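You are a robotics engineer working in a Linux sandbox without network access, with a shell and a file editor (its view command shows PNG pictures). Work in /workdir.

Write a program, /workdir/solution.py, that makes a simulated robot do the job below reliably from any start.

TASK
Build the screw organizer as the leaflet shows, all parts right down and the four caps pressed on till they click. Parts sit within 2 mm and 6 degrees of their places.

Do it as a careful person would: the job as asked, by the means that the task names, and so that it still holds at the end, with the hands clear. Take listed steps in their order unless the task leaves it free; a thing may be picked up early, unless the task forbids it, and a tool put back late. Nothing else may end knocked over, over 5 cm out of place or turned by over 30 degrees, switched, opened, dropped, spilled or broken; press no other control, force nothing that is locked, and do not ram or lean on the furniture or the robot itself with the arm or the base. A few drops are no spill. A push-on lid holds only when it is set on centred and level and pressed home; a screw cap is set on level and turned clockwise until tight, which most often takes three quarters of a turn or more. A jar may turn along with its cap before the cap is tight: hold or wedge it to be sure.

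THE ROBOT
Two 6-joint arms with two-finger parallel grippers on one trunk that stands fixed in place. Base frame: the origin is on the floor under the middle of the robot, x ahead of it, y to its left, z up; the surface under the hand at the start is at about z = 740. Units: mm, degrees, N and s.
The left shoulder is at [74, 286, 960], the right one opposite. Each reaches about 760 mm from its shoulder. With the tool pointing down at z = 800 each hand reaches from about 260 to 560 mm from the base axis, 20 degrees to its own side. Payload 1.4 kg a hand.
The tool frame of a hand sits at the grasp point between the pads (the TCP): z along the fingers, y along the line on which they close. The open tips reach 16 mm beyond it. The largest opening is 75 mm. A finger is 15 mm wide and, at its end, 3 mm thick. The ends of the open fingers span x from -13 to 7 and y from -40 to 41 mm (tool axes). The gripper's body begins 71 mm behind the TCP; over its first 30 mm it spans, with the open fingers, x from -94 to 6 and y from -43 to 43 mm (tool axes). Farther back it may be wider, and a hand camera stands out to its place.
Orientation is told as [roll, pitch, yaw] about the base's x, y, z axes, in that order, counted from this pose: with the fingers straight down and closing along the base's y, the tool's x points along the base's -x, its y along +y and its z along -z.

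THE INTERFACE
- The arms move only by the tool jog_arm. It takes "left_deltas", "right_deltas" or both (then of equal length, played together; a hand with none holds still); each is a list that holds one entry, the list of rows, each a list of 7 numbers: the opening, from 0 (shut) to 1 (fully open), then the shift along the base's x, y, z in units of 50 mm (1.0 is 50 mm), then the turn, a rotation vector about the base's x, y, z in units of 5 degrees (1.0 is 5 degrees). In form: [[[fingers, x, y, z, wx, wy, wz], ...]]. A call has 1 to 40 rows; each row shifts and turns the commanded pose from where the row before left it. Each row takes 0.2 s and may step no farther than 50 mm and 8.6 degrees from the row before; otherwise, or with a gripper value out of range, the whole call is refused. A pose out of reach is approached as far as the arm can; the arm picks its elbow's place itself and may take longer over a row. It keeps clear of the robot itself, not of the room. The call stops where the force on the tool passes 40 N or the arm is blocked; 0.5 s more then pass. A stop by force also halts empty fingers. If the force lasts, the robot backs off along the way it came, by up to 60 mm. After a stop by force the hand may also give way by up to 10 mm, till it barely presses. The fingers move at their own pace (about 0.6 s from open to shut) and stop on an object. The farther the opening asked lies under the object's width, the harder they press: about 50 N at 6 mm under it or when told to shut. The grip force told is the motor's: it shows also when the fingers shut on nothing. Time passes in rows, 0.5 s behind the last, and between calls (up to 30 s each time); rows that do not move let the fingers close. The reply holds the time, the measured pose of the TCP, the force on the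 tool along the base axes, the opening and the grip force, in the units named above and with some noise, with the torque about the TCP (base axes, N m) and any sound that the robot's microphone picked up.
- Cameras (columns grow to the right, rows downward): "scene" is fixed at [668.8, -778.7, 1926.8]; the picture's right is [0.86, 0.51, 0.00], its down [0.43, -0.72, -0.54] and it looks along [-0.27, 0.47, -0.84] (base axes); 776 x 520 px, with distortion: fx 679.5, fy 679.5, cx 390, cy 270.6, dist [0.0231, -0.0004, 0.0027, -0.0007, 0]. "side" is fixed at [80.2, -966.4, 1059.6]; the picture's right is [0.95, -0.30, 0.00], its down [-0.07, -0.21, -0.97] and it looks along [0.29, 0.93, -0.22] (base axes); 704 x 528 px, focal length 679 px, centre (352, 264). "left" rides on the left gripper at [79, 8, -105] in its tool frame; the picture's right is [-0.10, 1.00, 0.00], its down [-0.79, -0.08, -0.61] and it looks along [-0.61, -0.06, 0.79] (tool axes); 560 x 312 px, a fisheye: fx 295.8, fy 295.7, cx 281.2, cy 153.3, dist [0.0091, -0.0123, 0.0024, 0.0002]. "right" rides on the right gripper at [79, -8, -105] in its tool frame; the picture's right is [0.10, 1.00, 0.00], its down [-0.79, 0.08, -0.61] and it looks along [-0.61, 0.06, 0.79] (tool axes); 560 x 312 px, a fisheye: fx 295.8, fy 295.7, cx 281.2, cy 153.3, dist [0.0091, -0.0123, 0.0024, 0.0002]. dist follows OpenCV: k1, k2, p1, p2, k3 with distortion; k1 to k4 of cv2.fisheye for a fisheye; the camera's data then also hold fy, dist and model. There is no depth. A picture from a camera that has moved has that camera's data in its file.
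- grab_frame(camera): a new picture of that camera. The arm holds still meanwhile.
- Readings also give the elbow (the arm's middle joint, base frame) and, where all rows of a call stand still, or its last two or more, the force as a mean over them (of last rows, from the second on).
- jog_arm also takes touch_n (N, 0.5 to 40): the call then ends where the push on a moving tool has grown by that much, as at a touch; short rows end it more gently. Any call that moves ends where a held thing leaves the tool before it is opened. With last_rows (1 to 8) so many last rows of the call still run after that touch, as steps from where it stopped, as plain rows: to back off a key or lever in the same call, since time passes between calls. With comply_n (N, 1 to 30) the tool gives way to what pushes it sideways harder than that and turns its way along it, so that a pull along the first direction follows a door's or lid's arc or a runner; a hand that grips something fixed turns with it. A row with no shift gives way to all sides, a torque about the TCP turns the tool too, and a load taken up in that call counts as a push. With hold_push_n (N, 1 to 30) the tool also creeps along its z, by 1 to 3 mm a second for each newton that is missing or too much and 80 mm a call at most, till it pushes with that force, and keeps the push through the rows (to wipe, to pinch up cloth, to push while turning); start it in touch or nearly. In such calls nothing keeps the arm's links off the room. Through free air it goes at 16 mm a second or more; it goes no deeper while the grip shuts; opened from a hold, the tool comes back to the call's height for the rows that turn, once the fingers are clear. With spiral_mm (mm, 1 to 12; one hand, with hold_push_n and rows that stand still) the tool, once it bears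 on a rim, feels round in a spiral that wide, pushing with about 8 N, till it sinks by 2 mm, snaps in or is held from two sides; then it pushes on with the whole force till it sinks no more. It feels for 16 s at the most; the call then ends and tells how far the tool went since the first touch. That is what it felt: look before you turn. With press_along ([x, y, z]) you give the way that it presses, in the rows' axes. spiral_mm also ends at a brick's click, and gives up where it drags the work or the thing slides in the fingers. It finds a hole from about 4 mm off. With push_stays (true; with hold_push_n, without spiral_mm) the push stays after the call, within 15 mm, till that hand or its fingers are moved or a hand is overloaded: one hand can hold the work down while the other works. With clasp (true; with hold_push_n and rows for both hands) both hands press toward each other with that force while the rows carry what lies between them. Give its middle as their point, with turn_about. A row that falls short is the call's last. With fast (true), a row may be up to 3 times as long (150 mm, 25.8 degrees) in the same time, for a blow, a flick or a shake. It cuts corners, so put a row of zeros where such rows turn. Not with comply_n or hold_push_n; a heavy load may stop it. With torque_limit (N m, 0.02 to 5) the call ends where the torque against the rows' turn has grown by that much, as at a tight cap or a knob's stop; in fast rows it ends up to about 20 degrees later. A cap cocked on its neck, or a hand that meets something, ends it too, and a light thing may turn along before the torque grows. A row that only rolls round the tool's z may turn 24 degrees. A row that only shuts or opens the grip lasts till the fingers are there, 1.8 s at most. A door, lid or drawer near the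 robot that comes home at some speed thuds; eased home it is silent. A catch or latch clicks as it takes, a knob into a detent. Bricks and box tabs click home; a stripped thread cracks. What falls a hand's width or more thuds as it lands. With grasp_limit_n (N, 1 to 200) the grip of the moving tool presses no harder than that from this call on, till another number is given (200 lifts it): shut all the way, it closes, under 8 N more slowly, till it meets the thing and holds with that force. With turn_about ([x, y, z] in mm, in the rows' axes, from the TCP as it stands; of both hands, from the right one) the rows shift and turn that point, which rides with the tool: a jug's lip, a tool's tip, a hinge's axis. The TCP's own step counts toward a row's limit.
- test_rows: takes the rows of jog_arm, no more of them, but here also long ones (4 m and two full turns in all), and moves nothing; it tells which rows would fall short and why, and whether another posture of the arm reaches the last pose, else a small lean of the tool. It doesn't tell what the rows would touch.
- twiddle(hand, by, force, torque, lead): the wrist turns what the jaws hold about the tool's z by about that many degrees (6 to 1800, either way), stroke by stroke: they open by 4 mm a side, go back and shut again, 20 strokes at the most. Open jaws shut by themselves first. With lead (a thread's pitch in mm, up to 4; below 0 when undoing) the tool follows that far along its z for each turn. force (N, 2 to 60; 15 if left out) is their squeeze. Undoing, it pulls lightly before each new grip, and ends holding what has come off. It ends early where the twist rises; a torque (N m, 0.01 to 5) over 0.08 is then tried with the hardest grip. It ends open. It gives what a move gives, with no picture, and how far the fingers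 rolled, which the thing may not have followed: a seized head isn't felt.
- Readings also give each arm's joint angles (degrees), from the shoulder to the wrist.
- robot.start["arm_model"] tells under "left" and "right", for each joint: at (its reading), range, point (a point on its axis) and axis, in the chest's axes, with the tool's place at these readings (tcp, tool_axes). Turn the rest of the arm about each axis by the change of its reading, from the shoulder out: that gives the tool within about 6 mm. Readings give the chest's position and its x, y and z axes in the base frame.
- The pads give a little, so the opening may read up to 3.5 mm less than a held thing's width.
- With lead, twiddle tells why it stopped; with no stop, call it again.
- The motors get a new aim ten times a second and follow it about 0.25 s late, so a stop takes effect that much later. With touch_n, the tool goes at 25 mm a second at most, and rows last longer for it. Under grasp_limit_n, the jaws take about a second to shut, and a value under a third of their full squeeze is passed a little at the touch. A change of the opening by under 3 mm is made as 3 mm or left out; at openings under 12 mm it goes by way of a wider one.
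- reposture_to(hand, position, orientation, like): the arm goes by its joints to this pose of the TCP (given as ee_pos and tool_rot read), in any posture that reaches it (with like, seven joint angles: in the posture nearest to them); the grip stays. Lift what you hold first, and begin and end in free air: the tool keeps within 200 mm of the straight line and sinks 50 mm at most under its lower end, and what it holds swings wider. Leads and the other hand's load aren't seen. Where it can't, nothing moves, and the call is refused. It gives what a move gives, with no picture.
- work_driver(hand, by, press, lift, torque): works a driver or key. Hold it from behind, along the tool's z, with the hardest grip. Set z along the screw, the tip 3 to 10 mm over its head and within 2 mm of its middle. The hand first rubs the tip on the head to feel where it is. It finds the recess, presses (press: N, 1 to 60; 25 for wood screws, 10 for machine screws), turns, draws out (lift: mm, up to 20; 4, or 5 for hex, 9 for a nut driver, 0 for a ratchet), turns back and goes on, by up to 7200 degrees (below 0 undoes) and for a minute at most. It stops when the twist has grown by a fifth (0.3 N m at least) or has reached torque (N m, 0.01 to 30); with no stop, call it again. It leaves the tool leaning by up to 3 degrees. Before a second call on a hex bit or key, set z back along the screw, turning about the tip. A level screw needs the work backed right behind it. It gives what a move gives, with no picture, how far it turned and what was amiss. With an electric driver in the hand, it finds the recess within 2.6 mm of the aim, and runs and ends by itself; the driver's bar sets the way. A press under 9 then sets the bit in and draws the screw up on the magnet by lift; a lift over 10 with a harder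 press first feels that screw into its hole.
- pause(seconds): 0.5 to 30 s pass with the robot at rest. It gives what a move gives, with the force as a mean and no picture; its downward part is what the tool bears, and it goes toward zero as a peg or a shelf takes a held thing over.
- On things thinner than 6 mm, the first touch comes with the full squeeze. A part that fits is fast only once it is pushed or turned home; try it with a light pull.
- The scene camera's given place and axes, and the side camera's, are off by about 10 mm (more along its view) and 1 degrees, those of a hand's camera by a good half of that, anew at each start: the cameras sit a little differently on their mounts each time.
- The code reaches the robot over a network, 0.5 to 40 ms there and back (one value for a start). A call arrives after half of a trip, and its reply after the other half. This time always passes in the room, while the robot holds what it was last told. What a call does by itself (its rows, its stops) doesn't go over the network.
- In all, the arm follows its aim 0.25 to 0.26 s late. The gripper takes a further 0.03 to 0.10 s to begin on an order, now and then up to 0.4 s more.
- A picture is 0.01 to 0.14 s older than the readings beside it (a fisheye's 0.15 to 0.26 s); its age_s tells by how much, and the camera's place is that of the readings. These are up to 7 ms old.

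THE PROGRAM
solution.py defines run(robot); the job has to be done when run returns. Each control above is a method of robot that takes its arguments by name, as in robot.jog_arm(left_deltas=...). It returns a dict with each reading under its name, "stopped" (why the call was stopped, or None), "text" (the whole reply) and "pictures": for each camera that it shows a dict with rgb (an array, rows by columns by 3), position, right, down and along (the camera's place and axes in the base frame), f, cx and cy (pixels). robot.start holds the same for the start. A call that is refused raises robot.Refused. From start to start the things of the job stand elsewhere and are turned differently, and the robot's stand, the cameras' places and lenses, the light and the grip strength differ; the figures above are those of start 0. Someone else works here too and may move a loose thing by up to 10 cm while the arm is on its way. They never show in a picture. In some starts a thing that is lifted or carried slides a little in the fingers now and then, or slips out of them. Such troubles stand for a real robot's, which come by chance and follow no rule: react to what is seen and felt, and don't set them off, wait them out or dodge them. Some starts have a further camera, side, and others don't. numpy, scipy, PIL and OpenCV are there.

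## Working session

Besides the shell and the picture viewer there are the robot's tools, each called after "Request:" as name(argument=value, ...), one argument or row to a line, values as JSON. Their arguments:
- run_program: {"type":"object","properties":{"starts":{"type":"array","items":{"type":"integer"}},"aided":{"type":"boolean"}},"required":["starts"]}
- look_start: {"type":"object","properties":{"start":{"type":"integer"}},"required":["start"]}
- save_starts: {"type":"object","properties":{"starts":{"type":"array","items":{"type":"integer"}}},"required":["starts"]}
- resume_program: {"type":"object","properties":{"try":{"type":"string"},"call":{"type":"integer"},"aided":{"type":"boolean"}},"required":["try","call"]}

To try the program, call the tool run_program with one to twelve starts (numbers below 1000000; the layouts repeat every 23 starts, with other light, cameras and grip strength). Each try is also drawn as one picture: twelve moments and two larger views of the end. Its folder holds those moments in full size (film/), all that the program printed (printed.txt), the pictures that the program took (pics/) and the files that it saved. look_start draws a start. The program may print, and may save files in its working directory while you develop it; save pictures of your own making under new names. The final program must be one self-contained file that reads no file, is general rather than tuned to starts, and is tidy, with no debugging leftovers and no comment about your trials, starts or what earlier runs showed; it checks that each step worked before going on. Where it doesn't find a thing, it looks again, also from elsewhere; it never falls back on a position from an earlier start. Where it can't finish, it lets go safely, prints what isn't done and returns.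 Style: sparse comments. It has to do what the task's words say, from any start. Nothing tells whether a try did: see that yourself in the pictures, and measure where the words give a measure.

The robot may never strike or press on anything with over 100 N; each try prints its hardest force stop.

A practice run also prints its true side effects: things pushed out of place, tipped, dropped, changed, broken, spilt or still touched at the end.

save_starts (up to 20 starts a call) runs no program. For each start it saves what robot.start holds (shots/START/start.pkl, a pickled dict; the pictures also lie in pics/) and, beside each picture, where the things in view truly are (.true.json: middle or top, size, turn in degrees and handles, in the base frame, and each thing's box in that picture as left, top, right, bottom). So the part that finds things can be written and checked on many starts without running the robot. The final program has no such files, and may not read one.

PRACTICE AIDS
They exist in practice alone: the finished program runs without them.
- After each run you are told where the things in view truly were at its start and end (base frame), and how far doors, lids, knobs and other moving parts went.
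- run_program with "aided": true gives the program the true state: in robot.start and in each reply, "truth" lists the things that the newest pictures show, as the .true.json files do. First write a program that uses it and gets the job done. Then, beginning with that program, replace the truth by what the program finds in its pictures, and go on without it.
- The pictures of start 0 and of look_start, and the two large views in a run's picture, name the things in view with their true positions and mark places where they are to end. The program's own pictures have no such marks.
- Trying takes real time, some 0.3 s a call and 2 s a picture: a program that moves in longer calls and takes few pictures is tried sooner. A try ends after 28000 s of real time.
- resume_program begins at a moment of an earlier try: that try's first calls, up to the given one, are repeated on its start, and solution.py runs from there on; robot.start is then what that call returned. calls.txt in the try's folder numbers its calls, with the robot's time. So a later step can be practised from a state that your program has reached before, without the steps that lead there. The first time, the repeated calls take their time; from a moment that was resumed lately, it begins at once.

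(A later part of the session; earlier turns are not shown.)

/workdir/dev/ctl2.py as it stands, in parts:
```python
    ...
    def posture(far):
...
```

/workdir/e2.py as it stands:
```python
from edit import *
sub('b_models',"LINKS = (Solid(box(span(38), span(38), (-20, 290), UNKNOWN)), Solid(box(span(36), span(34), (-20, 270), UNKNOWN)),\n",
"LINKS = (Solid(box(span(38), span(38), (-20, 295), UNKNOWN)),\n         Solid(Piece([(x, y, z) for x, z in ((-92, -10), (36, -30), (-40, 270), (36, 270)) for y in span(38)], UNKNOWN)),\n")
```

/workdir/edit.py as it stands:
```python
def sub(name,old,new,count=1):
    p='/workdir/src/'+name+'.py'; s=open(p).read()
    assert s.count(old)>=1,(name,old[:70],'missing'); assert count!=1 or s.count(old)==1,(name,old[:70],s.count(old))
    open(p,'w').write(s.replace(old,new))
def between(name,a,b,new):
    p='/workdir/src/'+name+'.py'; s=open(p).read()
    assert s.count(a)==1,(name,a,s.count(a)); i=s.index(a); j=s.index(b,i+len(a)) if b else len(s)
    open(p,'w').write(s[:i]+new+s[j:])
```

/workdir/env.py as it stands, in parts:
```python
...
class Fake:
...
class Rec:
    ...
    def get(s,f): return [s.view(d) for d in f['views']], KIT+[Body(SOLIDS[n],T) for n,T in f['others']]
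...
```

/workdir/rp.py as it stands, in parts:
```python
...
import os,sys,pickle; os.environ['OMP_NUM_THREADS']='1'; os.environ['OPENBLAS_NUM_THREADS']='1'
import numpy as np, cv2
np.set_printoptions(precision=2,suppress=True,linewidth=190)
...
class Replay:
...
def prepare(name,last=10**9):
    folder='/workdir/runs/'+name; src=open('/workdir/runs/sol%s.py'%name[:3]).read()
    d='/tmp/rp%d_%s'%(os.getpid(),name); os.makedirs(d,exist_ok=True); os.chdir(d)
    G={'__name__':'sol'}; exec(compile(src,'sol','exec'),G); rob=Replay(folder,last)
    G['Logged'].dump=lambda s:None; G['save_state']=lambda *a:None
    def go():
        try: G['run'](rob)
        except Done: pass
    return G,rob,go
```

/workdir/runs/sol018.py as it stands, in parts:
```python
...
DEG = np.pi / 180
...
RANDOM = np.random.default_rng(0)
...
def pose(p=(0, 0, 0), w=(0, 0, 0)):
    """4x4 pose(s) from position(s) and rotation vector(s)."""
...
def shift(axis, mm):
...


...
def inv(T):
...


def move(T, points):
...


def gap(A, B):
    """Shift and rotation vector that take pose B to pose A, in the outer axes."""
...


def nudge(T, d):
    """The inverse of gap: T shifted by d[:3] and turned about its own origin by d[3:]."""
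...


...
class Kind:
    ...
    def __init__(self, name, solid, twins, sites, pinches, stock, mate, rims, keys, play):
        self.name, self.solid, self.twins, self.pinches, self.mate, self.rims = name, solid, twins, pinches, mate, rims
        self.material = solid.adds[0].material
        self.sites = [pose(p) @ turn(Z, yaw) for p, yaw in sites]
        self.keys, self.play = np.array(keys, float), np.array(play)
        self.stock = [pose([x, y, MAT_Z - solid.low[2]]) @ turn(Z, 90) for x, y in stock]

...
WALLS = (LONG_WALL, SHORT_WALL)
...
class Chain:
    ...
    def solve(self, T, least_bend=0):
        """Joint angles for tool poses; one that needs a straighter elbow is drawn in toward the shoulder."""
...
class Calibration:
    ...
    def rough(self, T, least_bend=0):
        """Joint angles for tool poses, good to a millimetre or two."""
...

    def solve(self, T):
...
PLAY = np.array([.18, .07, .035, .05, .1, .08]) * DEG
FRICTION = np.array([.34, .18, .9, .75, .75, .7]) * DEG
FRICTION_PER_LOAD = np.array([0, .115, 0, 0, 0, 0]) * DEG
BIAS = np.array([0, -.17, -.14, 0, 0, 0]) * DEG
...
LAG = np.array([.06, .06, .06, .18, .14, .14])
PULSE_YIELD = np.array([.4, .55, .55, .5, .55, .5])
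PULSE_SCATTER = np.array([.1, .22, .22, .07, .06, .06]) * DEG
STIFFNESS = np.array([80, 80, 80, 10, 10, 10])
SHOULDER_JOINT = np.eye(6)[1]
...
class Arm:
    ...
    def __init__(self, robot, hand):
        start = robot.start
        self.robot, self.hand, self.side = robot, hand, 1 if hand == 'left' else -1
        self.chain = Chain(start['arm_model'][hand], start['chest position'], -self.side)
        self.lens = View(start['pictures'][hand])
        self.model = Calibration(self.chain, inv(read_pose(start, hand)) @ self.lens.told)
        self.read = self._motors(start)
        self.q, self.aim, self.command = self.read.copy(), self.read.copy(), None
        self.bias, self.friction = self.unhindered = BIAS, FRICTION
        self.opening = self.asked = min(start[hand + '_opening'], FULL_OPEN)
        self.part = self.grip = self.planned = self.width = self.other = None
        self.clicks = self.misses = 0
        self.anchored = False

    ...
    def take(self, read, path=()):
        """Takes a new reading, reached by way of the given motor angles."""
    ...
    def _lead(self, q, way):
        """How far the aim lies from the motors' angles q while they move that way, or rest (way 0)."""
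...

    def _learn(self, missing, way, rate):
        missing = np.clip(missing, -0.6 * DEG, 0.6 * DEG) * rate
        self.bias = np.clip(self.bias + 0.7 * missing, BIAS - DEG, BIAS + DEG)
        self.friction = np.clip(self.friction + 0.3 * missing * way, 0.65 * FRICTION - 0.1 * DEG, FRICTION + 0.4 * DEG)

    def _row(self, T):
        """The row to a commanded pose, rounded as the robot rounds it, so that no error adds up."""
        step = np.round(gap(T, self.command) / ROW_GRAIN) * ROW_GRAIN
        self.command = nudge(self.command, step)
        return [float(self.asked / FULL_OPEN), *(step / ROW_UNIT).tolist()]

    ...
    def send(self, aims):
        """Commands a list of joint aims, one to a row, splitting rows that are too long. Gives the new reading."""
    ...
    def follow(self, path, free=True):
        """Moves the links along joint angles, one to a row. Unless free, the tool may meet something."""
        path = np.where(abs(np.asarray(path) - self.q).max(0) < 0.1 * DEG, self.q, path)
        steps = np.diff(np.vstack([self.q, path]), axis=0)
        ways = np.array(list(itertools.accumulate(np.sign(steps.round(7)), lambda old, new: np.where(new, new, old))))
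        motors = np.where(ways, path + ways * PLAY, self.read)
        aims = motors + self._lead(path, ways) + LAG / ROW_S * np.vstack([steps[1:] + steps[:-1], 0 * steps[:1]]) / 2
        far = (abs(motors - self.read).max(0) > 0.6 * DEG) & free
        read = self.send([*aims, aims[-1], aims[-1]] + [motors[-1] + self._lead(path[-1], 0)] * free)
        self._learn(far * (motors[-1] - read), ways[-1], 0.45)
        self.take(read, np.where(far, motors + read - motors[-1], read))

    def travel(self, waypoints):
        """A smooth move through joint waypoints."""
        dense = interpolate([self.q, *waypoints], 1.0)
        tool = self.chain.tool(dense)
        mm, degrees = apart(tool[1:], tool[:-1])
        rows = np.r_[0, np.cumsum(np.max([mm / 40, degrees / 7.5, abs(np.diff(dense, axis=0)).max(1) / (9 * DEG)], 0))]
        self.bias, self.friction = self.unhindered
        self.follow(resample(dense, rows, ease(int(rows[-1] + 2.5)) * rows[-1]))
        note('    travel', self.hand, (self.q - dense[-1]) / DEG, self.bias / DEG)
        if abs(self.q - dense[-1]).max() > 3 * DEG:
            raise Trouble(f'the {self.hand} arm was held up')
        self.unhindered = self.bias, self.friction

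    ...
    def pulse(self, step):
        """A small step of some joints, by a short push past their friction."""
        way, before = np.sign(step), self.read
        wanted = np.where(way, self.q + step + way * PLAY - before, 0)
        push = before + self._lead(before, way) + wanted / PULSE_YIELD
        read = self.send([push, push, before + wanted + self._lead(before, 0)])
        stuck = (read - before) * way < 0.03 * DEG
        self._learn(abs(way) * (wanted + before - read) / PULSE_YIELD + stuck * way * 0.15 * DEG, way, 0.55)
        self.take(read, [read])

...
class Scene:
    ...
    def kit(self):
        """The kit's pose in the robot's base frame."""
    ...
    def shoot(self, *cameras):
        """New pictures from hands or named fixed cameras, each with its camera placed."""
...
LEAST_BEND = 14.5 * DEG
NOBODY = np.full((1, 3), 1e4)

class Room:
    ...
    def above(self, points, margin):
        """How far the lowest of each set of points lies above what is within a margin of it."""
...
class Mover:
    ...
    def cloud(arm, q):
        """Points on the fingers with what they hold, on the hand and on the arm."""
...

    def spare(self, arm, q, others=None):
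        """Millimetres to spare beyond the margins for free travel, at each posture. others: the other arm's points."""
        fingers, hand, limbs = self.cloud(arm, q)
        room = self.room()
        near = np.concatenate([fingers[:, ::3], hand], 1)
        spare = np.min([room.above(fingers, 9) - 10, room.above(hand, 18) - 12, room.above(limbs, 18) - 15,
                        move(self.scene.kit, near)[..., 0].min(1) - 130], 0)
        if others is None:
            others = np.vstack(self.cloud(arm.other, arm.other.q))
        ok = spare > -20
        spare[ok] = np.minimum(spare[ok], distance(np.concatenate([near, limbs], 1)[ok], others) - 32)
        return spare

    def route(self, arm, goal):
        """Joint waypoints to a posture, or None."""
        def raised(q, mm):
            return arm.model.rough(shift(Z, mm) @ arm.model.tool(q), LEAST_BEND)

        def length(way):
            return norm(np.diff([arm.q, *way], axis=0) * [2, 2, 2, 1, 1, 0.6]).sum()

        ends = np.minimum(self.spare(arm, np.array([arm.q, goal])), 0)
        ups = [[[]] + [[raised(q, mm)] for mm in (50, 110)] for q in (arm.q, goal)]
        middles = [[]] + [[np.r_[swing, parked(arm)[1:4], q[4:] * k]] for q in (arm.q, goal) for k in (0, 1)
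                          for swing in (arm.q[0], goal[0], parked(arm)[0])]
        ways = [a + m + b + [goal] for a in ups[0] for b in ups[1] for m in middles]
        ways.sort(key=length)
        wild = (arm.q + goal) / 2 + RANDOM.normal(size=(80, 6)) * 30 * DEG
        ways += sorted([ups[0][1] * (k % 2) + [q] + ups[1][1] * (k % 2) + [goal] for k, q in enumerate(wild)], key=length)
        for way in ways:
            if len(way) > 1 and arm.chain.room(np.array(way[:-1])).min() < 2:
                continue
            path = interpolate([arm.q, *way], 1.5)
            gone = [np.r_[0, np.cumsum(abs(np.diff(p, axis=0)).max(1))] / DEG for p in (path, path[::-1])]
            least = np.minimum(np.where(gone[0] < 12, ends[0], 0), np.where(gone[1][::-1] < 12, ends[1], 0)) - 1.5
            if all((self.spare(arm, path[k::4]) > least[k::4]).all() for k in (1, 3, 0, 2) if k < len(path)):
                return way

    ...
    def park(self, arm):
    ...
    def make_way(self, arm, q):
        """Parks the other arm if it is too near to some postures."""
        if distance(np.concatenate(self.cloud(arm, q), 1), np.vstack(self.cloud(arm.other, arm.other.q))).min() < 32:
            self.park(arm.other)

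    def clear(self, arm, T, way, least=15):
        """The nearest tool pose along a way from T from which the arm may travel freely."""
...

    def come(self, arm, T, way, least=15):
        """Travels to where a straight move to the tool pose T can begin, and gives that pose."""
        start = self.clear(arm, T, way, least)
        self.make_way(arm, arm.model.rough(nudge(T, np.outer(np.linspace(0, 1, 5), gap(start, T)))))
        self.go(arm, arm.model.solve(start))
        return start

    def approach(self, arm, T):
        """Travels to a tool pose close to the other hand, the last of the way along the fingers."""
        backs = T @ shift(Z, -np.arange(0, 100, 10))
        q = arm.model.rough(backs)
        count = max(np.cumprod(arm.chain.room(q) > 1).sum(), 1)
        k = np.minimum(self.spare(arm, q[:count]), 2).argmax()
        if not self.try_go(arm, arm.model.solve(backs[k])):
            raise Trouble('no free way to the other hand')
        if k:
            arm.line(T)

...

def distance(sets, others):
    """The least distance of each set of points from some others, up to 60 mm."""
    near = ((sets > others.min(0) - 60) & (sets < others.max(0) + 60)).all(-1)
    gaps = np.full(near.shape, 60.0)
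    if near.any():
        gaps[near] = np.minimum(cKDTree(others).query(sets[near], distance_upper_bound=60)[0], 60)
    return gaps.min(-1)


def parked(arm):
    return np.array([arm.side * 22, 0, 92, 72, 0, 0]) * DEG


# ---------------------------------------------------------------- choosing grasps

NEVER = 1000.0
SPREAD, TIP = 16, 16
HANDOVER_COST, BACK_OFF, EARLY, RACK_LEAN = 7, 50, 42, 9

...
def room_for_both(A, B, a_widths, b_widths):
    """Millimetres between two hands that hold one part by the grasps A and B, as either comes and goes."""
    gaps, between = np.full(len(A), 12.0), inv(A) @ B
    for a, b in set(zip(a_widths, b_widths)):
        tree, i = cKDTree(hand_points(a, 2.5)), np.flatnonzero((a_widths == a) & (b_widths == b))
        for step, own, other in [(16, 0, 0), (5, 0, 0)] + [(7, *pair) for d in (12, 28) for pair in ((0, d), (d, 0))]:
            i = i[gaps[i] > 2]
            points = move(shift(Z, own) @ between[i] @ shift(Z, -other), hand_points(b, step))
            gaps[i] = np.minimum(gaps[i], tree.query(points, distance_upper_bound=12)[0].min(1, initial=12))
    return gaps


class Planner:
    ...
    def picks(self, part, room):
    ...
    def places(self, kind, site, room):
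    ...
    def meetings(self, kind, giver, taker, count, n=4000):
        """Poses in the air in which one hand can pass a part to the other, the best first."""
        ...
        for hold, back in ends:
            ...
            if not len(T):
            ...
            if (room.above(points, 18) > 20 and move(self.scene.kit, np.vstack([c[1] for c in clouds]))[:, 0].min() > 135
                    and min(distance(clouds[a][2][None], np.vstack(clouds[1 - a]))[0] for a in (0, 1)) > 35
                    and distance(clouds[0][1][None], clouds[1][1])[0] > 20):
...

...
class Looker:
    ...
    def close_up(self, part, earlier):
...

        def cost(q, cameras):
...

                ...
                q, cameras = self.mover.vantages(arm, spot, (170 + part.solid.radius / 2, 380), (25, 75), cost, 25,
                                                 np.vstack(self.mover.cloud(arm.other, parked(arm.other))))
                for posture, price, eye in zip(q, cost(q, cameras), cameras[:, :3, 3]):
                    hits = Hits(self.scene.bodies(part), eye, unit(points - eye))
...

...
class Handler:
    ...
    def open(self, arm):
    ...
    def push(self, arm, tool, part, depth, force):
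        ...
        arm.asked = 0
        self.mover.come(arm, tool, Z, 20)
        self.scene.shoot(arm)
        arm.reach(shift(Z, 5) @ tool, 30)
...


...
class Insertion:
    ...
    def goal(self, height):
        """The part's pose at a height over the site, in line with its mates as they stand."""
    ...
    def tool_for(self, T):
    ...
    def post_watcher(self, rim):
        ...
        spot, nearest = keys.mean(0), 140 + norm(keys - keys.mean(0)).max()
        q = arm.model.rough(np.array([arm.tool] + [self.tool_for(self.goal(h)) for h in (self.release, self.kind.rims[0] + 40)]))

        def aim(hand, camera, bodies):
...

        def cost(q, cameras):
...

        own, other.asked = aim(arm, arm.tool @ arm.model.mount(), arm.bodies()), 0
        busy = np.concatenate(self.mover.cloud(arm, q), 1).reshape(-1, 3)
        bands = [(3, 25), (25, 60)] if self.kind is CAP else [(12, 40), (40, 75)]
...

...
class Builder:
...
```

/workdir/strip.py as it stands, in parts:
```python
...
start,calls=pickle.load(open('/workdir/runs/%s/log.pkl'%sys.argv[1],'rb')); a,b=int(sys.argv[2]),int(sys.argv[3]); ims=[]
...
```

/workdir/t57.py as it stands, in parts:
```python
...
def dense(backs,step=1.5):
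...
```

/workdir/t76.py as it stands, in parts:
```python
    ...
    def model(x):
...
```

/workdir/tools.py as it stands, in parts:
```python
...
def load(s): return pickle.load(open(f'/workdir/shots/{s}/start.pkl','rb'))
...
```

```bash
cd /workdir; cat src/f_find.py; python summ.py 015 short | cut -c1-220
```

```text
# ---------------------------------------------------------------- finding loose parts

class Evidence:
    """How much each spot of some pictures speaks for a material where the known bodies show none of it."""

    def __init__(self, views, bodies, material):
        self.views, self.maps = views, []
        trust = np.array([2, 2, 2, 0.4, 0.4, 0.5, 1.2])
        trust[material] = 0
        for view in views:
            xs, ys = (np.arange(0.5, n, 2) for n in view.size)
            pixels = grid(ys, xs)[:, ::-1]
            hits, odds = view.hits(bodies, pixels), view.odds(pixels)
            wanted, expected = odds[:, material], odds[np.arange(len(odds)), hits.material]
            ratio = np.clip(np.log((wanted + 0.01) / (0.85 * expected + 0.15 * (1 - wanted) + 0.01)), -2, 2)
            ratio, depth, most = (np.float32(a).reshape(len(ys), -1) for a in (ratio, hits.depth, trust[hits.material]))
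            self.maps.append((np.minimum(ratio, cv2.erode(most, np.ones((3, 3)))), cv2.erode(depth, np.ones((2, 2)))))

    def _read(self, k, points):
        view, (ratio, depth) = self.views[k], self.maps[k]
        pixels = view.project(points)
        to = view.eye - points
        seen = view.shows(pixels) & (sample(depth, pixels / 2 - 0.25) > norm(to) - 5)
        return sample(ratio, pixels / 2 - 0.25) * seen, seen, to

    def at(self, points):
        """The mean over the pictures that show each point, less where they are few."""
        values, seen, _ = zip(*(self._read(k, points) for k in range(len(self.views))))
        return np.sum(values, 0) / (np.sum(seen, 0) + 1)

    def over(self, solid, poses, count=120):
        """The sum over the solid's outline at each pose, in square centimetres."""
        points, areas = solid.patches(count)
        points, areas = move(poses, points), areas @ np.swapaxes(poses[:, :3, :3], 1, 2)
        total = np.zeros(len(poses))
        for k, view in enumerate(self.views):
            if view.shows(view.project(poses[:1, :3, 3]), -40)[0]:
                value, _, to = self._read(k, points)
                total += (value * np.maximum((areas * unit(to)).sum(-1), 0)).sum(1) * (1 if view.fisheye else 0.5)
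        return total / 100 + 2 * np.minimum(lowest(solid, poses) + 1, 0)


def climb(score, poses, mm, degrees, rounds=9, keep=12, brood=14):
    """Random local search from the best of some poses."""
    values = score(poses)
    for size in np.geomspace(1, 0.15, rounds):
        best = np.argsort(-values)[:keep]
        steps = RANDOM.normal(size=(len(best) * brood, 6)) * np.repeat([mm, degrees * DEG], 3) * size
        young = nudge(np.repeat(poses[best], brood, 0), steps * (RANDOM.random(steps.shape) < 0.6))
        poses, values = np.concatenate([poses[best], young]), np.r_[values[best], score(young)]
    return poses[values.argmax()], values.max()


def lowest(solid, T):
    return move(T, solid.corners)[..., 2].min(-1)


def guesses(kind, spot, reach, n=900):
    """Poses in which a part may rest near a spot: on one of its sides, or leaning any way."""
    sides = np.concatenate([turn(X, (0, 0, 90, 180, 270)), turn(Y, (90, 270))])
    poses = turn(Z, RANDOM.uniform(0, 360, n)) @ sides[RANDOM.integers(len(sides), size=n)]
    poses[::3] = pose(w=RANDOM.normal(size=(n, 3))[::3] * 0.5) @ poses[::3]
    poses[:, 2, 3] = RANDOM.choice([0, 0, MAT_Z, MAT_Z, 18, BASE_Z], n) - lowest(kind.solid, poses)
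    poses[:, :2, 3] = spot[:2] + RANDOM.normal(size=(n, 2)) * reach
    return poses


def look_alikes(kind, T):
    """The poses that give a part nearly the same outline."""
    flips = np.array([np.eye(4), turn(X, 180)])
    if kind is CAP:
        rests = np.concatenate([flips, turn(Z, np.arange(0, 360, 60)) @ turn(X, CAP_TIPPED)])
        return np.concatenate([T @ flips, pose(T[:3, 3]) @ rests])
    if kind is POST:
        return T @ products(np.array([*flips, shift(Z, 12) @ flips[1], shift(Z, 8)]), turn(Z, (0, 90, 180, 270)))
    return T @ flips


def seeing(views, kind, T, count=6):
    """The pictures that show most of a part."""
    def gain(view):
        pixels = view.project(move(T, kind.solid.patches(30)[0]))
        return (view.shows(pixels) & (view.hits([], pixels).body < 0)).sum() * view.f[0] / norm(T[:3, 3] - view.eye)

    gains = np.array([gain(view) for view in views])
    return [views[k] for k in np.argsort(-gains)[:count] if gains[k] > 0.15 * gains.max()] or views[:1]


def levelled(T, degrees):
    """The pose with its most upright axis set upright, if that takes less than so many degrees."""
    k = abs(T[2, :3]).argmax()
    w = np.cross(T[:3, k] * np.sign(T[2, k]), Z)
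    return nudge(T, np.r_[0, 0, 0, w]) if norm(w) < degrees * DEG else None


def fit_resting(kind, T, views, others, mm, degrees):
    """Fits a part that lies still, and takes it as level where it nearly is."""
    near = min(norm(T[:3, 3] - view.eye) / view.f[0] for view in views)
    fit = fit_part(kind.solid, T, spread(mm, degrees), views, others, *stages_for(mm / near))
    level = levelled(fit.T, 10 if kind is CAP else 4)
    if level is not None:
        flat = fit_part(kind.solid, level, spread(1.2, (0.2, 0.2, 2)), views, others, (5, 3, 2.5))
        if flat.score > fit.score - 0.04 * fit.count:
            return flat
    return fit


def identify(kind, T, views, others, room):
    """The best fit among the look-alikes of a pose; its lead is by how much it beats any that lies otherwise."""
    views, fits, core = seeing(views, kind, T), [], 0.6 * kind.solid.patches(30)[0]
    for U in look_alikes(kind, T):
        U = shift(Z, max(-lowest(kind.solid, U), 0)) @ U
        fit = fit_resting(kind, U, views, others, 1.5, 8 if kind is CAP else 5)
        floating = room.above(move(fit.T, kind.solid.skin(4)), 2)
        fit.score -= 0.02 * fit.count * np.clip(max(floating, -lowest(kind.solid, fit.T)) - 2, 0, 8)
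        inner = move(fit.T, core)
        if any(body.solid.holds(move(inv(body.T), inner)).mean() > 0.25 for body in others):
            fit.score, fit.quality = -fit.count, 0
        fits.append(fit)
    best = max(fits, key=lambda fit: fit.score)
    rivals = [fit.score for fit in fits if apart(fit.T @ kind.twins, best.T)[1].min() > 22]
    best.lead = best.score - max(rivals, default=-np.inf)
    return best


def search(scene, views, missing, room):
    """Looks all over the table for parts of one material; gives those it finds their poses."""
    xs, ys = np.arange(-230, 290, 4), np.arange(-470, 471, 4)
    spots = grid(xs, ys, (5, 17, 30, 50))
    evidence = Evidence(views, scene.bodies(), missing[0].kind.material)
    heat = cv2.GaussianBlur(evidence.at(spots).reshape(len(xs), len(ys), -1), (0, 0), 1.3).ravel()
    for _ in range(len(missing) + 6):
        missing, k = [part for part in missing if part.T is None], heat.argmax()
        if not missing or heat[k] < 0.35:
            return
        found = {}
        for kind in ORDER:
            if any(part.kind is kind for part in missing):
                found[kind] = max((climb(lambda poses: evidence.over(kind.solid, poses),
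                                         guesses(kind, spots[k], kind.solid.radius / 3), 4, 12) for _ in range(2)),
                                  key=lambda option: option[1])
        kind = max(found, key=lambda kind: found[kind][1])
        T, value = found[kind]
        heat[norm(spots[:, :2] - spots[k, :2]) < 15] = 0
        if value < 4:
            continue
        fit = identify(kind, T, views, scene.bodies(), room)
        note(kind.name, spots[k], 'v', np.array([f[1] for f in found.values()]), 'q %.2f n %d lead %.0f' % (fit.quality, fit.count, fit.lead))
        if fit.quality > 0.35:
            next(part for part in missing if part.kind is kind).settle(fit, views)
            heat[kind.solid.holds(move(inv(fit.T), spots), 14)] = 0
## runs/015_start70
5 c303 t389 r1130 long divider r T0 D  P  F  the right hand has met something
5 c314 t416 r1185 long divider r T0 D  P  F  the right hand has met something
5 c325 t448 r1237 long divider r T88 D 0:0.4 0:0.3 0:-0.2 0:-0.2 0:-1.6 0:-1.4 P  F  the left arm was stopped: out of reach; the right arm was stopped: out of reach; the right arm was stopped: out of reach; the right arm
5 c494 t616 r1715   T0 D  P  F  
## runs/015_start71
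5 c320 t426 r1305 long divider r T4 D  P  F  the long divider has slid in the hand
7 c446 t571 r1728 cross divider r T4 D  P  F  the right arm was stopped: stopped in row 6 (right hand): the held thing left the tool; the commanded pose is now the measured one
9 c637 t810 r2404 long wall l T2 D  P  F  the left arm was stopped: stopped in row 6 (left hand): the held thing left the tool; the commanded pose is now the measured one
16 c1139 t1451 r4107   T0 D  P  F  
## runs/015_start72
0 c19 t26 r103 corner post l T4 D  P  F  the left hand has met something
3 c245 t333 r977 corner post l T38 D 0:1.5 0:1.7 0:0.9 0:2.0 0:3.7 P 4>0.1 F 0.1 -0.2 0.0 -0.1 -0.0 -0.5 
9 c755 t888 r2740 long wall l T4 D  P  F  the long wall has slid in the hand
13 c1001 t1178 r3607 cap l T25 D 0:3.9 P  F  the left arm was stopped: stopped in row 5 (left hand): the arm was blocked (hand on something outside); the commanded pose is now the measured one
13 c1105 t1330 r3940   T4 D  P  F  the left hand has met something
15 c1269 t1583 r4504   T0 D  P  F  
## runs/015_start73
0 c19 t26 r135 corner post lr T7 D  P  F  the left hand has met something
6 c427 t563 r1594 cross divider r T74 D 0:5.3 1:1.4 1:1.5 1:1.8 1:2.3 P 4>14.1 9>13.8 F  the cross divider has slid in the hand
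6 c575 t730 r2262 cross divider - r T0 D  P  F  the right arm was held up
6 c579 t734 r2274 cross divider - r T20 D  P  F  the right arm was stopped: out of reach
6 c616 t782 r2396 cross divider - r T0 D  P  F  the right arm was held up
6 c620 t785 r2404 cross divider - r T48 D 0:14.1 P  F  the cross divider has slid in the hand
6 c703 t885 r2678 cross divider rl T43 D 0:4.0 1:4.4 P  F  the cross divider is not seen in the hand
6 c798 t998 r2954 cross divider l T31 D 0:2.0 0:5.7 1:6.1 P 4>9.6 9>9.4 F  the left arm was stopped: stopped in row 5 (left hand): the arm was blocked; the commanded pose is now the measured one
6 c872 t1065 r3141 cross divider l T17 D 0:3.1 P  F  the cross divider has slid in the hand
6 c914 t1103 r3238 cross divider l T39 D 0:6.3 1:2.7 P 4>9.4 9>9.8 F  the cross divider has slid in the hand
6 c997 t1186 r3446 cross divider l T25 D 0:1.7 0:6.6 1:6.9 P 4>10.5 9>10.2 F  the cross divider has slid in the hand
6 c1073 t1269 r3647   T0 D  P  F  
## runs/015_start74
3 c198 t262 r787 corner post l T70 D 0:0.9 0:2.0 0:1.6 0:1.9 0:1.3 0:4.8 P 4>-0.2 F 0.1 0.0 -0.1 -0.4 -0.1 -0.4 
8 c619 t725 r2298 long wall l T4 D  P  F  the left arm was held up
8 c637 t765 r2386 long wall l T89 D 0:4.9 1:-4.7 1:-4.7 1:3.3 P 4>25.2 9>24.6 F  the long wall has slid in the hand
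8 c802 t932 r3066 long wall - l T0 D  P  F  the long wall has slid in the hand
8 c809 t941 r3090 long wall - l T127 D 0:0.4 0:-0.2 0:0.9 0:0.9 0:0.5 0:0.1 0:8.4 1:8.9 P  F -0.2 0.5 -0.2 0.1 -0.2 -0.0 
11 c1248 t1422 r4501   T0 D  P  F  
## runs/015_start75
2 c258 t556 r1253 corner post lr T0 D  P  F  no way to a place where the hands can meet
## runs/015_start77
11 c839 t948 r3016 short wall l T1 D  P  F  the short wall has slid in the hand
13 c967 t1109 r3489 cap r T4 D 0:0.7 0:7.3 P  F  the right arm was stopped: out of reach
13 c1003 t1161 r3621 cap - r T0 D  P  F  the right arm was held up
13 c1008 t1166 r3645 cap - r T0 D  P  F  the right arm was held up
13 c1013 t1170 r3669 cap - r T0 D  P  F  the right arm was held up
13 c1018 t1175 r3692 cap - r T0 D  P  F  the right arm was held up
13 c1023 t1180 r3715 cap - r T0 D  P  F  the right arm was held up
13 c1028 t1186 r3740 cap - r T0 D  P  F  the right arm was held up
13 c1033 t1191 r3763 cap - r T0 D  P  F  the right arm was held up
13 c1038 t1196 r3787 cap - r T0 D  P  F  the right arm was stopped: out of reach
13 c1043 t1200 r3806 cap - r T0 D  P  F  the right arm was held up
13 c1054 t1212 r3861   T0 D  P  F  
## runs/015_start78
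9 c772 t876 r2685 long wall l T64 D 0:2.0 0:5.4 1:-0.5 1:-0.4 1:7.3 P 4>-0.4 F -0.4 -0.0 -0.2 0.1 -0.9 -0.0 
16 c1296 t1484 r4412   T0 D  P  F  
## runs/015_start79
1 c63 t104 r317 corner post r T49 D 0:1.3 0:2.0 0:1.2 0:1.7 0:1.8 0:5.3 P 4>-0.0 F 0.2 0.1 -0.0 -0.0 -0.1 -0.1 
2 c174 t217 r612 corner post r T7 D  P  F  the right hand has met something
3 c258 t325 r887 corner post r T4 D  P  F  the right hand has met something
3 c272 t360 r941 corner post r T8 D  P  F  the right hand has met something
3 c294 t404 r1004 corner post r T0 D  P  F  the right hand has met something
4 c377 t510 r1289 long divider r T4 D  P  F  the right hand has met something
5 c447 t601 r1495 long divider r T6 D  P  F  the right hand has met something
8 c606 t786 r2045   T0 D  P  F  no grasp takes the long wall to its place
9 c702 t898 r2402   T0 D  P  F  no grasp takes the long wall to its place
9 c704 t898 r2411   T0 D  P  F  no grasp takes the long wall to its place
9 c706 t898 r2421   T0 D  P  F  no grasp takes the long wall to its place
9 c708 t898 r2431   T0 D  P  F  no grasp takes the long wall to its place
9 c710 t898 r2441   T0 D  P  F  no grasp takes the long wall to its place
9 c712 t898 r2450   T0 D  P  F  no grasp takes the long wall to its place
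9 c714 t898 r2459   T0 D  P  F  no grasp takes the long wall to its place
9 c716 t898 r2468   T0 D  P  F  no grasp takes the long wall to its place
9 c718 t898 r2476   T0 D  P  F  no grasp takes the long wall to its place
9 c720 t898 r2485   T0 D  P  F  no grasp takes the long wall to its place
9 c723 t937 r2501   T0 D  P  F  
## runs/015_start80
2 c108 t180 r537 corner post l T67 D 0:0.4 0:1.3 0:1.6 0:1.8 0:6.6 P 4>0.3 F 0.0 -0.0 -0.0 -0.1 0.2 -0.6 
9 c601 t749 r2417 long wall l T87 D 0:3.7 1:1.5 1:1.8 1:1.6 1:1.3 1:2.2 1:1.7 1:0.7 1:0.9 1:0.9 1:1.2 1:1.8 1:1.7 P  F  the long wall does not go in
12 c1176 t1344 r4503   T0 D  P  F  
## runs/015_start82
4 c258 t344 r998 long divider r T2 D  P  F  the long divider has slid in the hand
6 c360 t486 r1396 cross divider r T18 D 0:3.4 1:3.3 P  F  the cross divider is not seen in the hand
7 c475 t606 r1787 cross divider r T147 D 0:3.2 1:-2.0 1:0.3 1:-2.4 1:-2.0 1:-2.5 1:-1.8 1:-2.6 1:-2.3 1:2.3 P 4>0.0 F 0.0 -0.1 -0.1 0.3 0.1 -0.2 
8 c744 t873 r2963 long wall l T1 D  P  F  the right arm was stopped: out of reach
8 c760 t914 r3036 long wall - l T2 D 0:7.4 P  F  the right arm was held up
9 c866 t1030 r3413 long wall l T38 D 0:3.2 1:3.1 P 4>52.4 9>52.7 15>52.7 F  the long wall is not in its place
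10 c1182 t1440 r4500   T0 D  P  F  
## runs/015_start86
1 c99 t188 r508   T0 D  P  F  no grasp takes the corner post to its place
3 c235 t409 r1091   T0 D  P  F  no grasp takes the corner post to its place
3 c241 t419 r1117   T0 D  P  F  no grasp takes the corner post to its place
3 c243 t419 r1130   T0 D  P  F  no grasp takes the corner post to its place
3 c245 t419 r1139   T0 D  P  F  no grasp takes the corner post to its place
3 c247 t419 r1149   T0 D  P  F  no grasp takes the corner post to its place
3 c249 t419 r1158   T0 D  P  F  no grasp takes the corner post to its place
3 c251 t419 r1166   T0 D  P  F  no grasp takes the corner post to its place
3 c253 t419 r1175   T0 D  P  F  no grasp takes the corner post to its place
3 c255 t419 r1184   T0 D  P  F  no grasp takes the corner post to its place
3 c257 t419 r1193   T0 D  P  F  no grasp takes the corner post to its place
3 c260 t443 r1208   T0 D  P  F  
```

```bash
cd /workdir; cp -r src old/src_ctx10; cat > e3.py <<'E'
from edit import *
between('d_arm','FRICTION = np.array','LAG = ','''FRICTION = np.array([.38, .2, .15, .62, .66, .75]) * DEG
FRICTION_PER_LOAD = np.array([0, .125, .125, .2, .65, 0]) * DEG
BIAS_PER_LOAD = np.array([0, -.022, -.03, -.04, -.43, 0]) * DEG
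''')
between('d_arm','PULSE_YIELD = ','STIFFNESS','''PULSE_START = np.array([.24, .72, .7, .48, .42, .38]) * DEG
PULSE_YIELD = np.array([.54, .67, .85, .51, .5, .49])
PULSE_SCATTER = np.array([.08, .17, .25, .14, .08, .08]) * DEG
''')
sub('d_arm','self.bias, self.friction = self.unhindered = BIAS, FRICTION','self.bias, self.friction = self.unhindered = np.zeros(6), FRICTION')
between('d_arm','    def _learn(','    def _row(','''    def _learn(self, missing, way):
        missing = np.clip(missing, -0.6 * DEG, 0.6 * DEG)
        self.bias = np.clip(self.bias + 0.1 * missing, -0.6 * DEG, 0.6 * DEG)
        self.friction = np.clip(self.friction + 0.08 * missing * way, FRICTION - 0.3 * DEG, FRICTION + 0.4 * DEG)

''')
sub('d_arm','self._learn(far * (motors[-1] - read), ways[-1], 0.45)','self._learn(far * (motors[-1] - read), ways[-1])')
between('d_arm','        push = before + self._lead(before, way) + wanted','        self.take(read, [read])','''        push = before + self._lead(before, way) + way * PULSE_START + wanted / PULSE_YIELD
        read = self.send([push, before + wanted + self._lead(before, 0)])
        stuck = (read - before) * way < 0.03 * DEG
        self._learn(abs(way) * (wanted + before - read) / PULSE_YIELD + stuck * way * 0.15 * DEG, way)
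''')
sub('d_arm','''print(''','''print(''',0) if False else None
sub('d_arm',"note('    travel', self.hand, (self.q - dense[-1]) / DEG, self.bias / DEG)","note('    travel', self.hand, (self.q - dense[-1]) / DEG, self.bias / DEG, (self.friction - FRICTION) / DEG)")
E
PYTHONPATH=. python e3.py
cat > dev/log.py <<'E'
import pickle, time as _time
class TimeUp(BaseException): pass
def _slim(r):
    if isinstance(r,Exception): return RuntimeError(str(r))
    r=dict(r)
    if r.get('pictures'): r['pictures']={k:{**p,'rgb':cv2.imencode('.png',np.ascontiguousarray(p['rgb']))[1]} for k,p in r['pictures'].items()}
    return r
class Logged:
    deadline=1e99
    def __init__(self, robot):
        self._r=robot; self.start=robot.start; self.Refused=robot.Refused; self.n=0
        self._f=open('calls.pkl','wb'); pickle.dump(robot.start,self._f)
    def keep(self,name,kw,r):
        pickle.dump((name,kw,_slim(r)),self._f); self._f.flush()
    def __getattr__(self, name):
        f=getattr(self._r,name)
        def call(**kw):
            if _time.time()>self.deadline: raise TimeUp
            try: r=f(**kw)
            except self.Refused as e:
                self.keep(name,kw,e); raise
            self.keep(name,kw,r); self.n+=1
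            if 'time_s' in r: self.t=r['time_s']
            return r
        return call
    def dump(self): pass
_LOG=open('dev.txt','a',buffering=1)
def note(*a):
    with np.printoptions(precision=2,suppress=True,linewidth=200): print(*a,file=_LOG)
E
cat >> tools.py <<'E'
def load_calls(folder):
    import os
    if os.path.exists(folder+'/log.pkl'): return pickle.load(open(folder+'/log.pkl','rb'))
    f=open(folder+'/calls.pkl','rb'); start=pickle.load(f); calls=[]
    try:
        while True: calls.append(pickle.load(f))
    except (EOFError,pickle.UnpicklingError): return start,calls
E
grep -n "log.pkl" *.py | grep -v "^t[0-9]"; cat strip.py t38.py; df -h /workdir | tail -1; du -sh runs
```

```text
ds.py:3:    start,calls=pickle.load(open(folder+'/log.pkl','rb')); arms={h:Arm(Fake(start),h) for h in ('left','right')}; out=[]
ds.py:20:        if os.path.exists(f+'/log.pkl'): D[f[5:]]=extract(f)
env.py:26:        s.start,s.calls=pickle.load(open(folder+'/log.pkl','rb')); s.n=0; s.t=0
env.py:43:        folder='/workdir/runs/'+folder; s.start,s.calls=pickle.load(open(folder+'/log.pkl','rb')); s.fits=pickle.load(open(folder+'/fits.pkl','rb'))
exp1.py:37:    pickle.dump((S,kit,log),open('log.pkl','wb'))
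rp.py:9:        s.start,s.calls=pickle.load(open(folder+'/log.pkl','rb')); s.n=0; s.last=min(last,len(s.calls))
solution.py:2583:        pickle.dump((self.start,[(n,k,slim(r)) for n,k,r in self.calls]),open('log.pkl','wb'))
strip.py:3:start,calls=pickle.load(open('/workdir/runs/%s/log.pkl'%sys.argv[1],'rb')); a,b=int(sys.argv[2]),int(sys.argv[3]); ims=[]
tools.py:33:    if os.path.exists(folder+'/log.pkl'): return pickle.load(open(folder+'/log.pkl','rb'))
"""strip.py run from to [cols]: the pictures taken between two calls, with moves listed."""
from env import *
start,calls=pickle.load(open('/workdir/runs/%s/log.pkl'%sys.argv[1],'rb')); a,b=int(sys.argv[2]),int(sys.argv[3]); ims=[]
for i in range(a,min(b,len(calls))):
    n,k,r=calls[i]
    if n=='grab_frame':
        im=cv2.imdecode(r['pictures'][k['camera']]['rgb'],1); im=cv2.resize(im,(560,312)); cv2.putText(im,'%d %s'%(i,k['camera']),(4,14),0,.5,(255,255,0),1); ims.append(im)
    elif isinstance(r,dict) and len(sys.argv)<6:
        h='left' if 'left_deltas' in k else 'right'
        print(i,h[0],len(k[h+'_deltas'][0]),'t',r['time_s'],r[h+'_ee_pos'],r[h+'_tool_rot'],'F',r[h+'_ft_force'],r[h+'_opening'],[l for l in r['text'].split('\n') if 'heard' in l or 'stopped' in l] or '')
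c=int(sys.argv[4]) if len(sys.argv)>4 else 2
ims+=[0*ims[0]]*(-len(ims)%c); save('a',np.vstack([np.hstack(ims[i:i+c]) for i in range(0,len(ims),c)]))
from env import *
def world(s):
    sc=Scene(Fake(load(s))); K=kitT(s)
    for a in sc.arms: a.model.kit=K; a.model.x[0]=0
    t=truth(s); posts=[p for p in sc.parts if p.kind is POST]; caps=[p for p in sc.parts if p.kind is CAP]
    for o in t:
        c=np.array(o['centre'])-K[:3,3]; yaw=o['yaw']
        if 'corner post' in o['name']:
            p=posts.pop(); p.T=pose(c)@turn(Z,yaw)@(np.eye(4) if c[2]>30 else turn(X,90*(1 if c[1]%2<1 else -1))@turn(Z,90*RANDOM.integers(4))); p.info=o
        if 'cap' in o['name']:
            p=caps.pop(); p.info=o
            p.T=pose(c)@turn(Z,yaw)@turn(Y,o['tilt'])@shift(Z,3)
            p.T=shift(Z,max(0,-lowest(CAP.solid,p.T)))@p.T
    sc.parts=[p for p in sc.parts if p.T is not None]
    return sc
if __name__=='__main__':
  for s in (map(int,sys.argv[1:]) if sys.argv[1:] else range(23)):
    sc=world(s); mv=Mover(sc); out=[]; t0=time.time()
    for kind in ORDER:
        parts=[p for p in sc.parts if p.kind is kind]; gc=kind.grasps[2]
        pick={(a,p):Reach(a,kind,p.T,mv.room(p),20,7).cost for a in sc.arms for p in parts}
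        place={(a,k):Reach(a,kind,S,mv.room(*parts),kind.entry+8,4).cost for a in sc.arms for k,S in enumerate(kind.sites)}
        D=np.array([[min((pick[a,p]+place[a,k]+gc).min() for a in sc.arms) for k in range(len(kind.sites))] for p in parts])
        best=min(itertools.permutations(range(len(kind.sites)),len(parts)),key=lambda pm:sum(min(D[i,k],50) for i,k in enumerate(pm)))
        txt=''
        for i,k in enumerate(best):
            p=parts[i]; f=lambda tab,x:''.join(a.hand[0] for a in sc.arms if tab[a,x].min()<NEVER) or '-'
            txt+=' %.1f'%D[i,k] if D[i,k]<NEVER else ' [%s>%s %s]'%(f(pick,p),f(place,k),getattr(p,'info',{}).get('tilt',''))
        for i,k in enumerate(best): parts[i].T=kind.sites[k]
        out.append(txt)
    print(s,kitc(s).astype(int),' |'.join(out),flush=True)
/dev/vda        252G  7.6G   74G  10% /
5.7G	runs
```

```bash
cd /workdir; sed -i "s#pickle.load(open(folder+'/log.pkl','rb'))#load_calls(folder)#" ds.py env.py rp.py
sed -i "s#pickle.load(open('/workdir/runs/%s/log.pkl'%sys.argv\[1\],'rb'))#load_calls('/workdir/runs/'+sys.argv[1])#" strip.py
sed -i "s#if os.path.exists(f+'/log.pkl')#if 1#" ds.py
sed -i "s#^import numpy as np, cv2#import numpy as np, cv2\nsys.path.insert(0,'/workdir'); from tools import load_calls#" rp.py
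sed -i "s#G\['Logged'\].dump=lambda s:None;#G['Logged'].dump=lambda s:None; G['Logged'].keep=lambda *a:None;#" rp.py
sed -i "s#elif isinstance(r,dict) and len(sys.argv)<6:#elif n=='jog_arm' and isinstance(r,dict) and len(sys.argv)<6:#" strip.py
cat > e4.py <<'E'
from edit import *
sub('g_room','NOBODY = np.full((1, 3), 1e4)','HANDS_APART, LIMBS_APART = 32, 52\nNOBODY = (np.full((1, 3), 1e4),) * 3')
between('g_room','    def spare(self','    def route(','''    def spare(self, arm, q, others=None):
        """Millimetres to spare beyond the margins for free travel, at each posture. others: the other arm's cloud."""
        fingers, hand, limbs = self.cloud(arm, q)
        room = self.room()
        spare = np.min([room.above(fingers, 9) - 10, room.above(hand, 18) - 12, room.above(limbs, 18) - 15,
                        move(self.scene.kit, np.concatenate([fingers, hand], 1))[..., 0].min(1) - 130], 0)
        ok = spare > -20
        spare[ok] = np.minimum(spare[ok], between((fingers[ok, ::3], hand[ok], limbs[ok]),
                                                  others or self.cloud(arm.other, arm.other.q)))
        return spare

''')
sub('g_room','''        if distance(np.concatenate(self.cloud(arm, q), 1), np.vstack(self.cloud(arm.other, arm.other.q))).min() < 32:
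            self.park(arm.other)
''','''        if between(self.cloud(arm, q), self.cloud(arm.other, arm.other.q)).min() < 0:
            self.park(arm.other)

    def step_aside(self, arm):
        """A short move that gains most room from the other arm."""
        q = arm.q + RANDOM.normal(size=(150, 6)) * 3 * DEG * np.linspace(0, 1, 150)[:, None]
        own = self.spare(arm, q, NOBODY)
        q = q[(own >= min(own[0], 0)) & (arm.chain.room(q) >= min(arm.chain.room(arm.q), 2))]
        arm.travel([q[between(self.cloud(arm, q), self.cloud(arm.other, arm.other.q)).argmax()]])
''')
between('g_room','def distance(','def parked','''def distance(sets, others):
    """The least distance of each set of points from some others, up to 80 mm."""
    others = others.reshape(-1, 3)
    near = ((sets > others.min(0) - 80) & (sets < others.max(0) + 80)).all(-1)
    gaps = np.full(near.shape, 80.0)
    if near.any():
        gaps[near] = np.minimum(cKDTree(others).query(sets[near], distance_upper_bound=80)[0], 80)
    return gaps.min(-1)


def between(own, other):
    """Millimetres to spare between one arm's clouds and all of the other arm's."""
    hand, other_hand = np.concatenate(own[:2], -2), np.concatenate(other[:2], -2)
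    return np.min([distance(hand, other_hand) - HANDS_APART, distance(own[2], other_hand) - LIMBS_APART,
                   distance(np.concatenate([hand, own[2]], -2), other[2]) - LIMBS_APART], 0)


''')
between('g_room','    def come(','    def approach(','''    def come(self, arm, T, way, least=15, beyond=0):
        """Travels to where a straight move to the tool pose T, or beyond it, can begin, and gives that pose."""
        start, end = self.clear(arm, T, way, least), shift(way, -beyond) @ T
        self.make_way(arm, arm.model.rough(nudge(end, np.outer(np.linspace(0, 1, 5), gap(start, end))), LEAST_BEND))
        self.go(arm, arm.model.solve(start))
        return start

''')
sub('j_look','''
                                                 np.vstack(self.mover.cloud(arm.other, parked(arm.other))))''','''
                                                 self.mover.cloud(arm.other, parked(arm.other)))''')
sub('m_insert',"busy = np.concatenate(self.mover.cloud(arm, q), 1).reshape(-1, 3)","busy = self.mover.cloud(arm, q)")
sub('m_insert',"""        q = arm.model.rough(np.array([arm.tool] + [self.tool_for(self.goal(h)) for h in (self.release, self.kind.rims[0] + 40)]))
""","""        heights = self.release or -self.kind.press, self.release, self.kind.rims[0] + 40
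        q = arm.model.rough(np.array([arm.tool] + [self.tool_for(self.goal(h)) for h in heights]), LEAST_BEND)
""")
sub('h_plan',"gaps, between = np.full(len(A), 12.0), inv(A) @ B","gaps, offsets = np.full(len(A), 12.0), inv(A) @ B")
sub('h_plan',"@ between[i] @","@ offsets[i] @")
sub('h_plan',"for a in (0, 1)) > 35","for a in (0, 1)) > LIMBS_APART")
sub('k_handle',"self.mover.come(arm, tool, Z, 20)\n        self.scene.shoot(arm)","self.mover.come(arm, tool, Z, 20, depth + force)\n        self.scene.shoot(arm)")
sub('b_models',"        self.material = solid.adds[0].material\n","        self.material, self.press = solid.adds[0].material, 28 if name == 'cap' else 15\n")
E
PYTHONPATH=. python e4.py; grep -n "NOBODY\|distance(" src/*; time python t41.py 2>&1 | tail -30
```

```text
src/g_room.py:8:NOBODY = (np.full((1, 3), 1e4),) * 3
src/g_room.py:127:        own = self.spare(arm, q, NOBODY)
src/g_room.py:135:        return arm.model.tool(q[np.minimum(self.spare(arm, q[:count], NOBODY), 2).argmax()])
src/g_room.py:178:def distance(sets, others):
src/g_room.py:191:    return np.min([distance(hand, other_hand) - HANDS_APART, distance(own[2], other_hand) - LIMBS_APART,
src/g_room.py:192:                   distance(np.concatenate([hand, own[2]], -2), other[2]) - LIMBS_APART], 0)
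src/h_plan.py:190:                    and min(distance(clouds[a][2][None], np.vstack(clouds[1 - a]))[0] for a in (0, 1)) > LIMBS_APART
src/h_plan.py:191:                    and distance(clouds[0][1][None], clouds[1][1])[0] > 20):
src/p_main.py:120:            if self.mover.spare(arm, arm.q[None], NOBODY)[0] < 0:
Still running in the background as job /tmp/bash_jobs.1000/0ef24f3537a7 (pid 7847).
```

```bash
sleep 60; cat /tmp/bash_jobs.1000/0ef24f3537a7/stdout | tail -25; ps aux --sort=-rss | head -4
```

```text
src/g_room.py:8:NOBODY = (np.full((1, 3), 1e4),) * 3
src/g_room.py:127:        own = self.spare(arm, q, NOBODY)
src/g_room.py:135:        return arm.model.tool(q[np.minimum(self.spare(arm, q[:count], NOBODY), 2).argmax()])
src/g_room.py:178:def distance(sets, others):
src/g_room.py:191:    return np.min([distance(hand, other_hand) - HANDS_APART, distance(own[2], other_hand) - LIMBS_APART,
src/g_room.py:192:                   distance(np.concatenate([hand, own[2]], -2), other[2]) - LIMBS_APART], 0)
src/h_plan.py:190:                    and min(distance(clouds[a][2][None], np.vstack(clouds[1 - a]))[0] for a in (0, 1)) > LIMBS_APART
src/h_plan.py:191:                    and distance(clouds[0][1][None], clouds[1][1])[0] > 20):
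src/p_main.py:120:            if self.mover.spare(arm, arm.q[None], NOBODY)[0] < 0:
USER       PID %CPU %MEM    VSZ   RSS TTY      STAT START   TIME COMMAND
root         1  0.4  0.3  67128 14400 ?        S<Ll 08:22   1:56 /process_api --firecracker-init --addr 0.0.0.0:2024 --max-ws-buffer-size 32768 --block-local-connections --log-vsock-port 5002 --control-vsock-port 5001 --listen-vsock-port 2024 --tcp-readiness-only --auth-required
```

```bash
cd /workdir; ls runs/015_start79/*.pkl runs/015_start86/*.pkl | tr '\n' ' '; cat > st.py <<'E'
from env import *
def state(name,n):
    st=pickle.load(open('/workdir/runs/%s/state%d.pkl'%(name,n),'rb')); b=Builder(Fake(st['start']))
    G=dict(globals()); exec(open('/workdir/dev/full.py').read(),G); G['load_state'](b,st); return b
E
cat > t80.py <<'E'
from st import *
b=state('015_start79',704); sc=b.scene; print(sc.kit[:3,3])
for a in sc.arms: print(a.hand,a.model.x[1]/DEG,a.model.x[0], 'root',move(a.model.stand,a.chain.root))
for p in sc.parts:
    if p.kind in WALLS:
        room=b.mover.room(p); pk=b.planner.picks(p,room) if p.site is None else None
        print(p.kind.name,p.T[:3,3],p.home,pk and {a.hand:(r.cost.min().round(1),r.stances[r.cost.argmin()],(r.cost<NEVER).sum()) for a,r in pk.items()})
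for k in WALLS:
  for s in k.sites:
    pl=b.planner.places(k,s,b.mover.room()); print(k.name,s[:3,3],{a.hand:(r.cost.min().round(1),r.stances[r.cost.argmin()],(r.cost<NEVER).sum()) for a,r in pl.items()})
E
python t80.py
```

```text
runs/015_start79/log.pkl runs/015_start79/state174.pkl runs/015_start79/state19.pkl runs/015_start79/state194.pkl runs/015_start79/state258.pkl runs/015_start79/state272.pkl runs/015_start79/state294.pkl runs/015_start79/state303.pkl runs/015_start79/state377.pkl runs/015_start79/state394.pkl runs/015_start79/state447.pkl runs/015_start79/state465.pkl runs/015_start79/state521.pkl runs/015_start79/state563.pkl runs/015_start79/state606.pkl runs/015_start79/state608.pkl runs/015_start79/state63.pkl runs/015_start79/state702.pkl runs/015_start79/state704.pkl runs/015_start79/state706.pkl runs/015_start79/state708.pkl runs/015_start79/state710.pkl runs/015_start79/state712.pkl runs/015_start79/state714.pkl runs/015_start79/state716.pkl runs/015_start79/state718.pkl runs/015_start79/state720.pkl runs/015_start79/state723.pkl runs/015_start86/log.pkl runs/015_start86/state112.pkl runs/015_start86/state157.pkl runs/015_start86/state235.pkl runs/015_start86/state241.pkl runs/015_start86/state243.pkl runs/015_start86/state245.pkl runs/015_start86/state247.pkl runs/015_start86/state249.pkl runs/015_start86/state251.pkl runs/015_start86/state253.pkl runs/015_start86/state255.pkl runs/015_start86/state257.pkl runs/015_start86/state260.pkl runs/015_start86/state37.pkl runs/015_start86/state99.pkl [ 531.4  -218.06  738.76]
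left [-0.   -0.06 -0.1   3.7  -1.04 -4.74] [31.32  1.81 -1.83  0.   -0.01 -0.01] root [-468.58  521.91  218.17]
right [-0.    0.19 -0.13 -0.35 -2.19  0.74] [13.4  -3.68 -0.28  0.   -0.02 -0.01] root [-486.5   -83.58  219.72]
long wall [-70.26   1.69  55.47] True None
long wall [ 87.  310.   37.5] False {'left': (np.float64(1000.0), array([0, 0]), np.int64(0)), 'right': (np.float64(1000.0), array([0, 0]), np.int64(0))}
short wall [-87.  310.   37.5] False {'left': (np.float64(1.3), array([0, 0]), np.int64(146)), 'right': (np.float64(0.5), array([0, 0]), np.int64(124))}
short wall [-29.  310.   37.5] False {'left': (np.float64(8.1), array([ 0, -9]), np.int64(26)), 'right': (np.float64(0.8), array([0, 0]), np.int64(68))}
long wall [-70.    0.   55.5] {'left': (np.float64(1000.0), array([0, 0]), np.int64(0)), 'right': (np.float64(3.3), array([42,  0]), np.int64(662))}
long wall [70.   0.  55.5] {'left': (np.float64(14.8), array([42, -9]), np.int64(2)), 'right': (np.float64(13.2), array([42, -9]), np.int64(346))}
short wall [   0.  -100.    55.5] {'left': (np.float64(1000.0), array([0, 0]), np.int64(0)), 'right': (np.float64(0.9), array([0, 0]), np.int64(26))}
short wall [  0.  100.   55.5] {'left': (np.float64(1000.0), array([0, 0]), np.int64(0)), 'right': (np.float64(0.6), array([0, 0]), np.int64(22))}
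```

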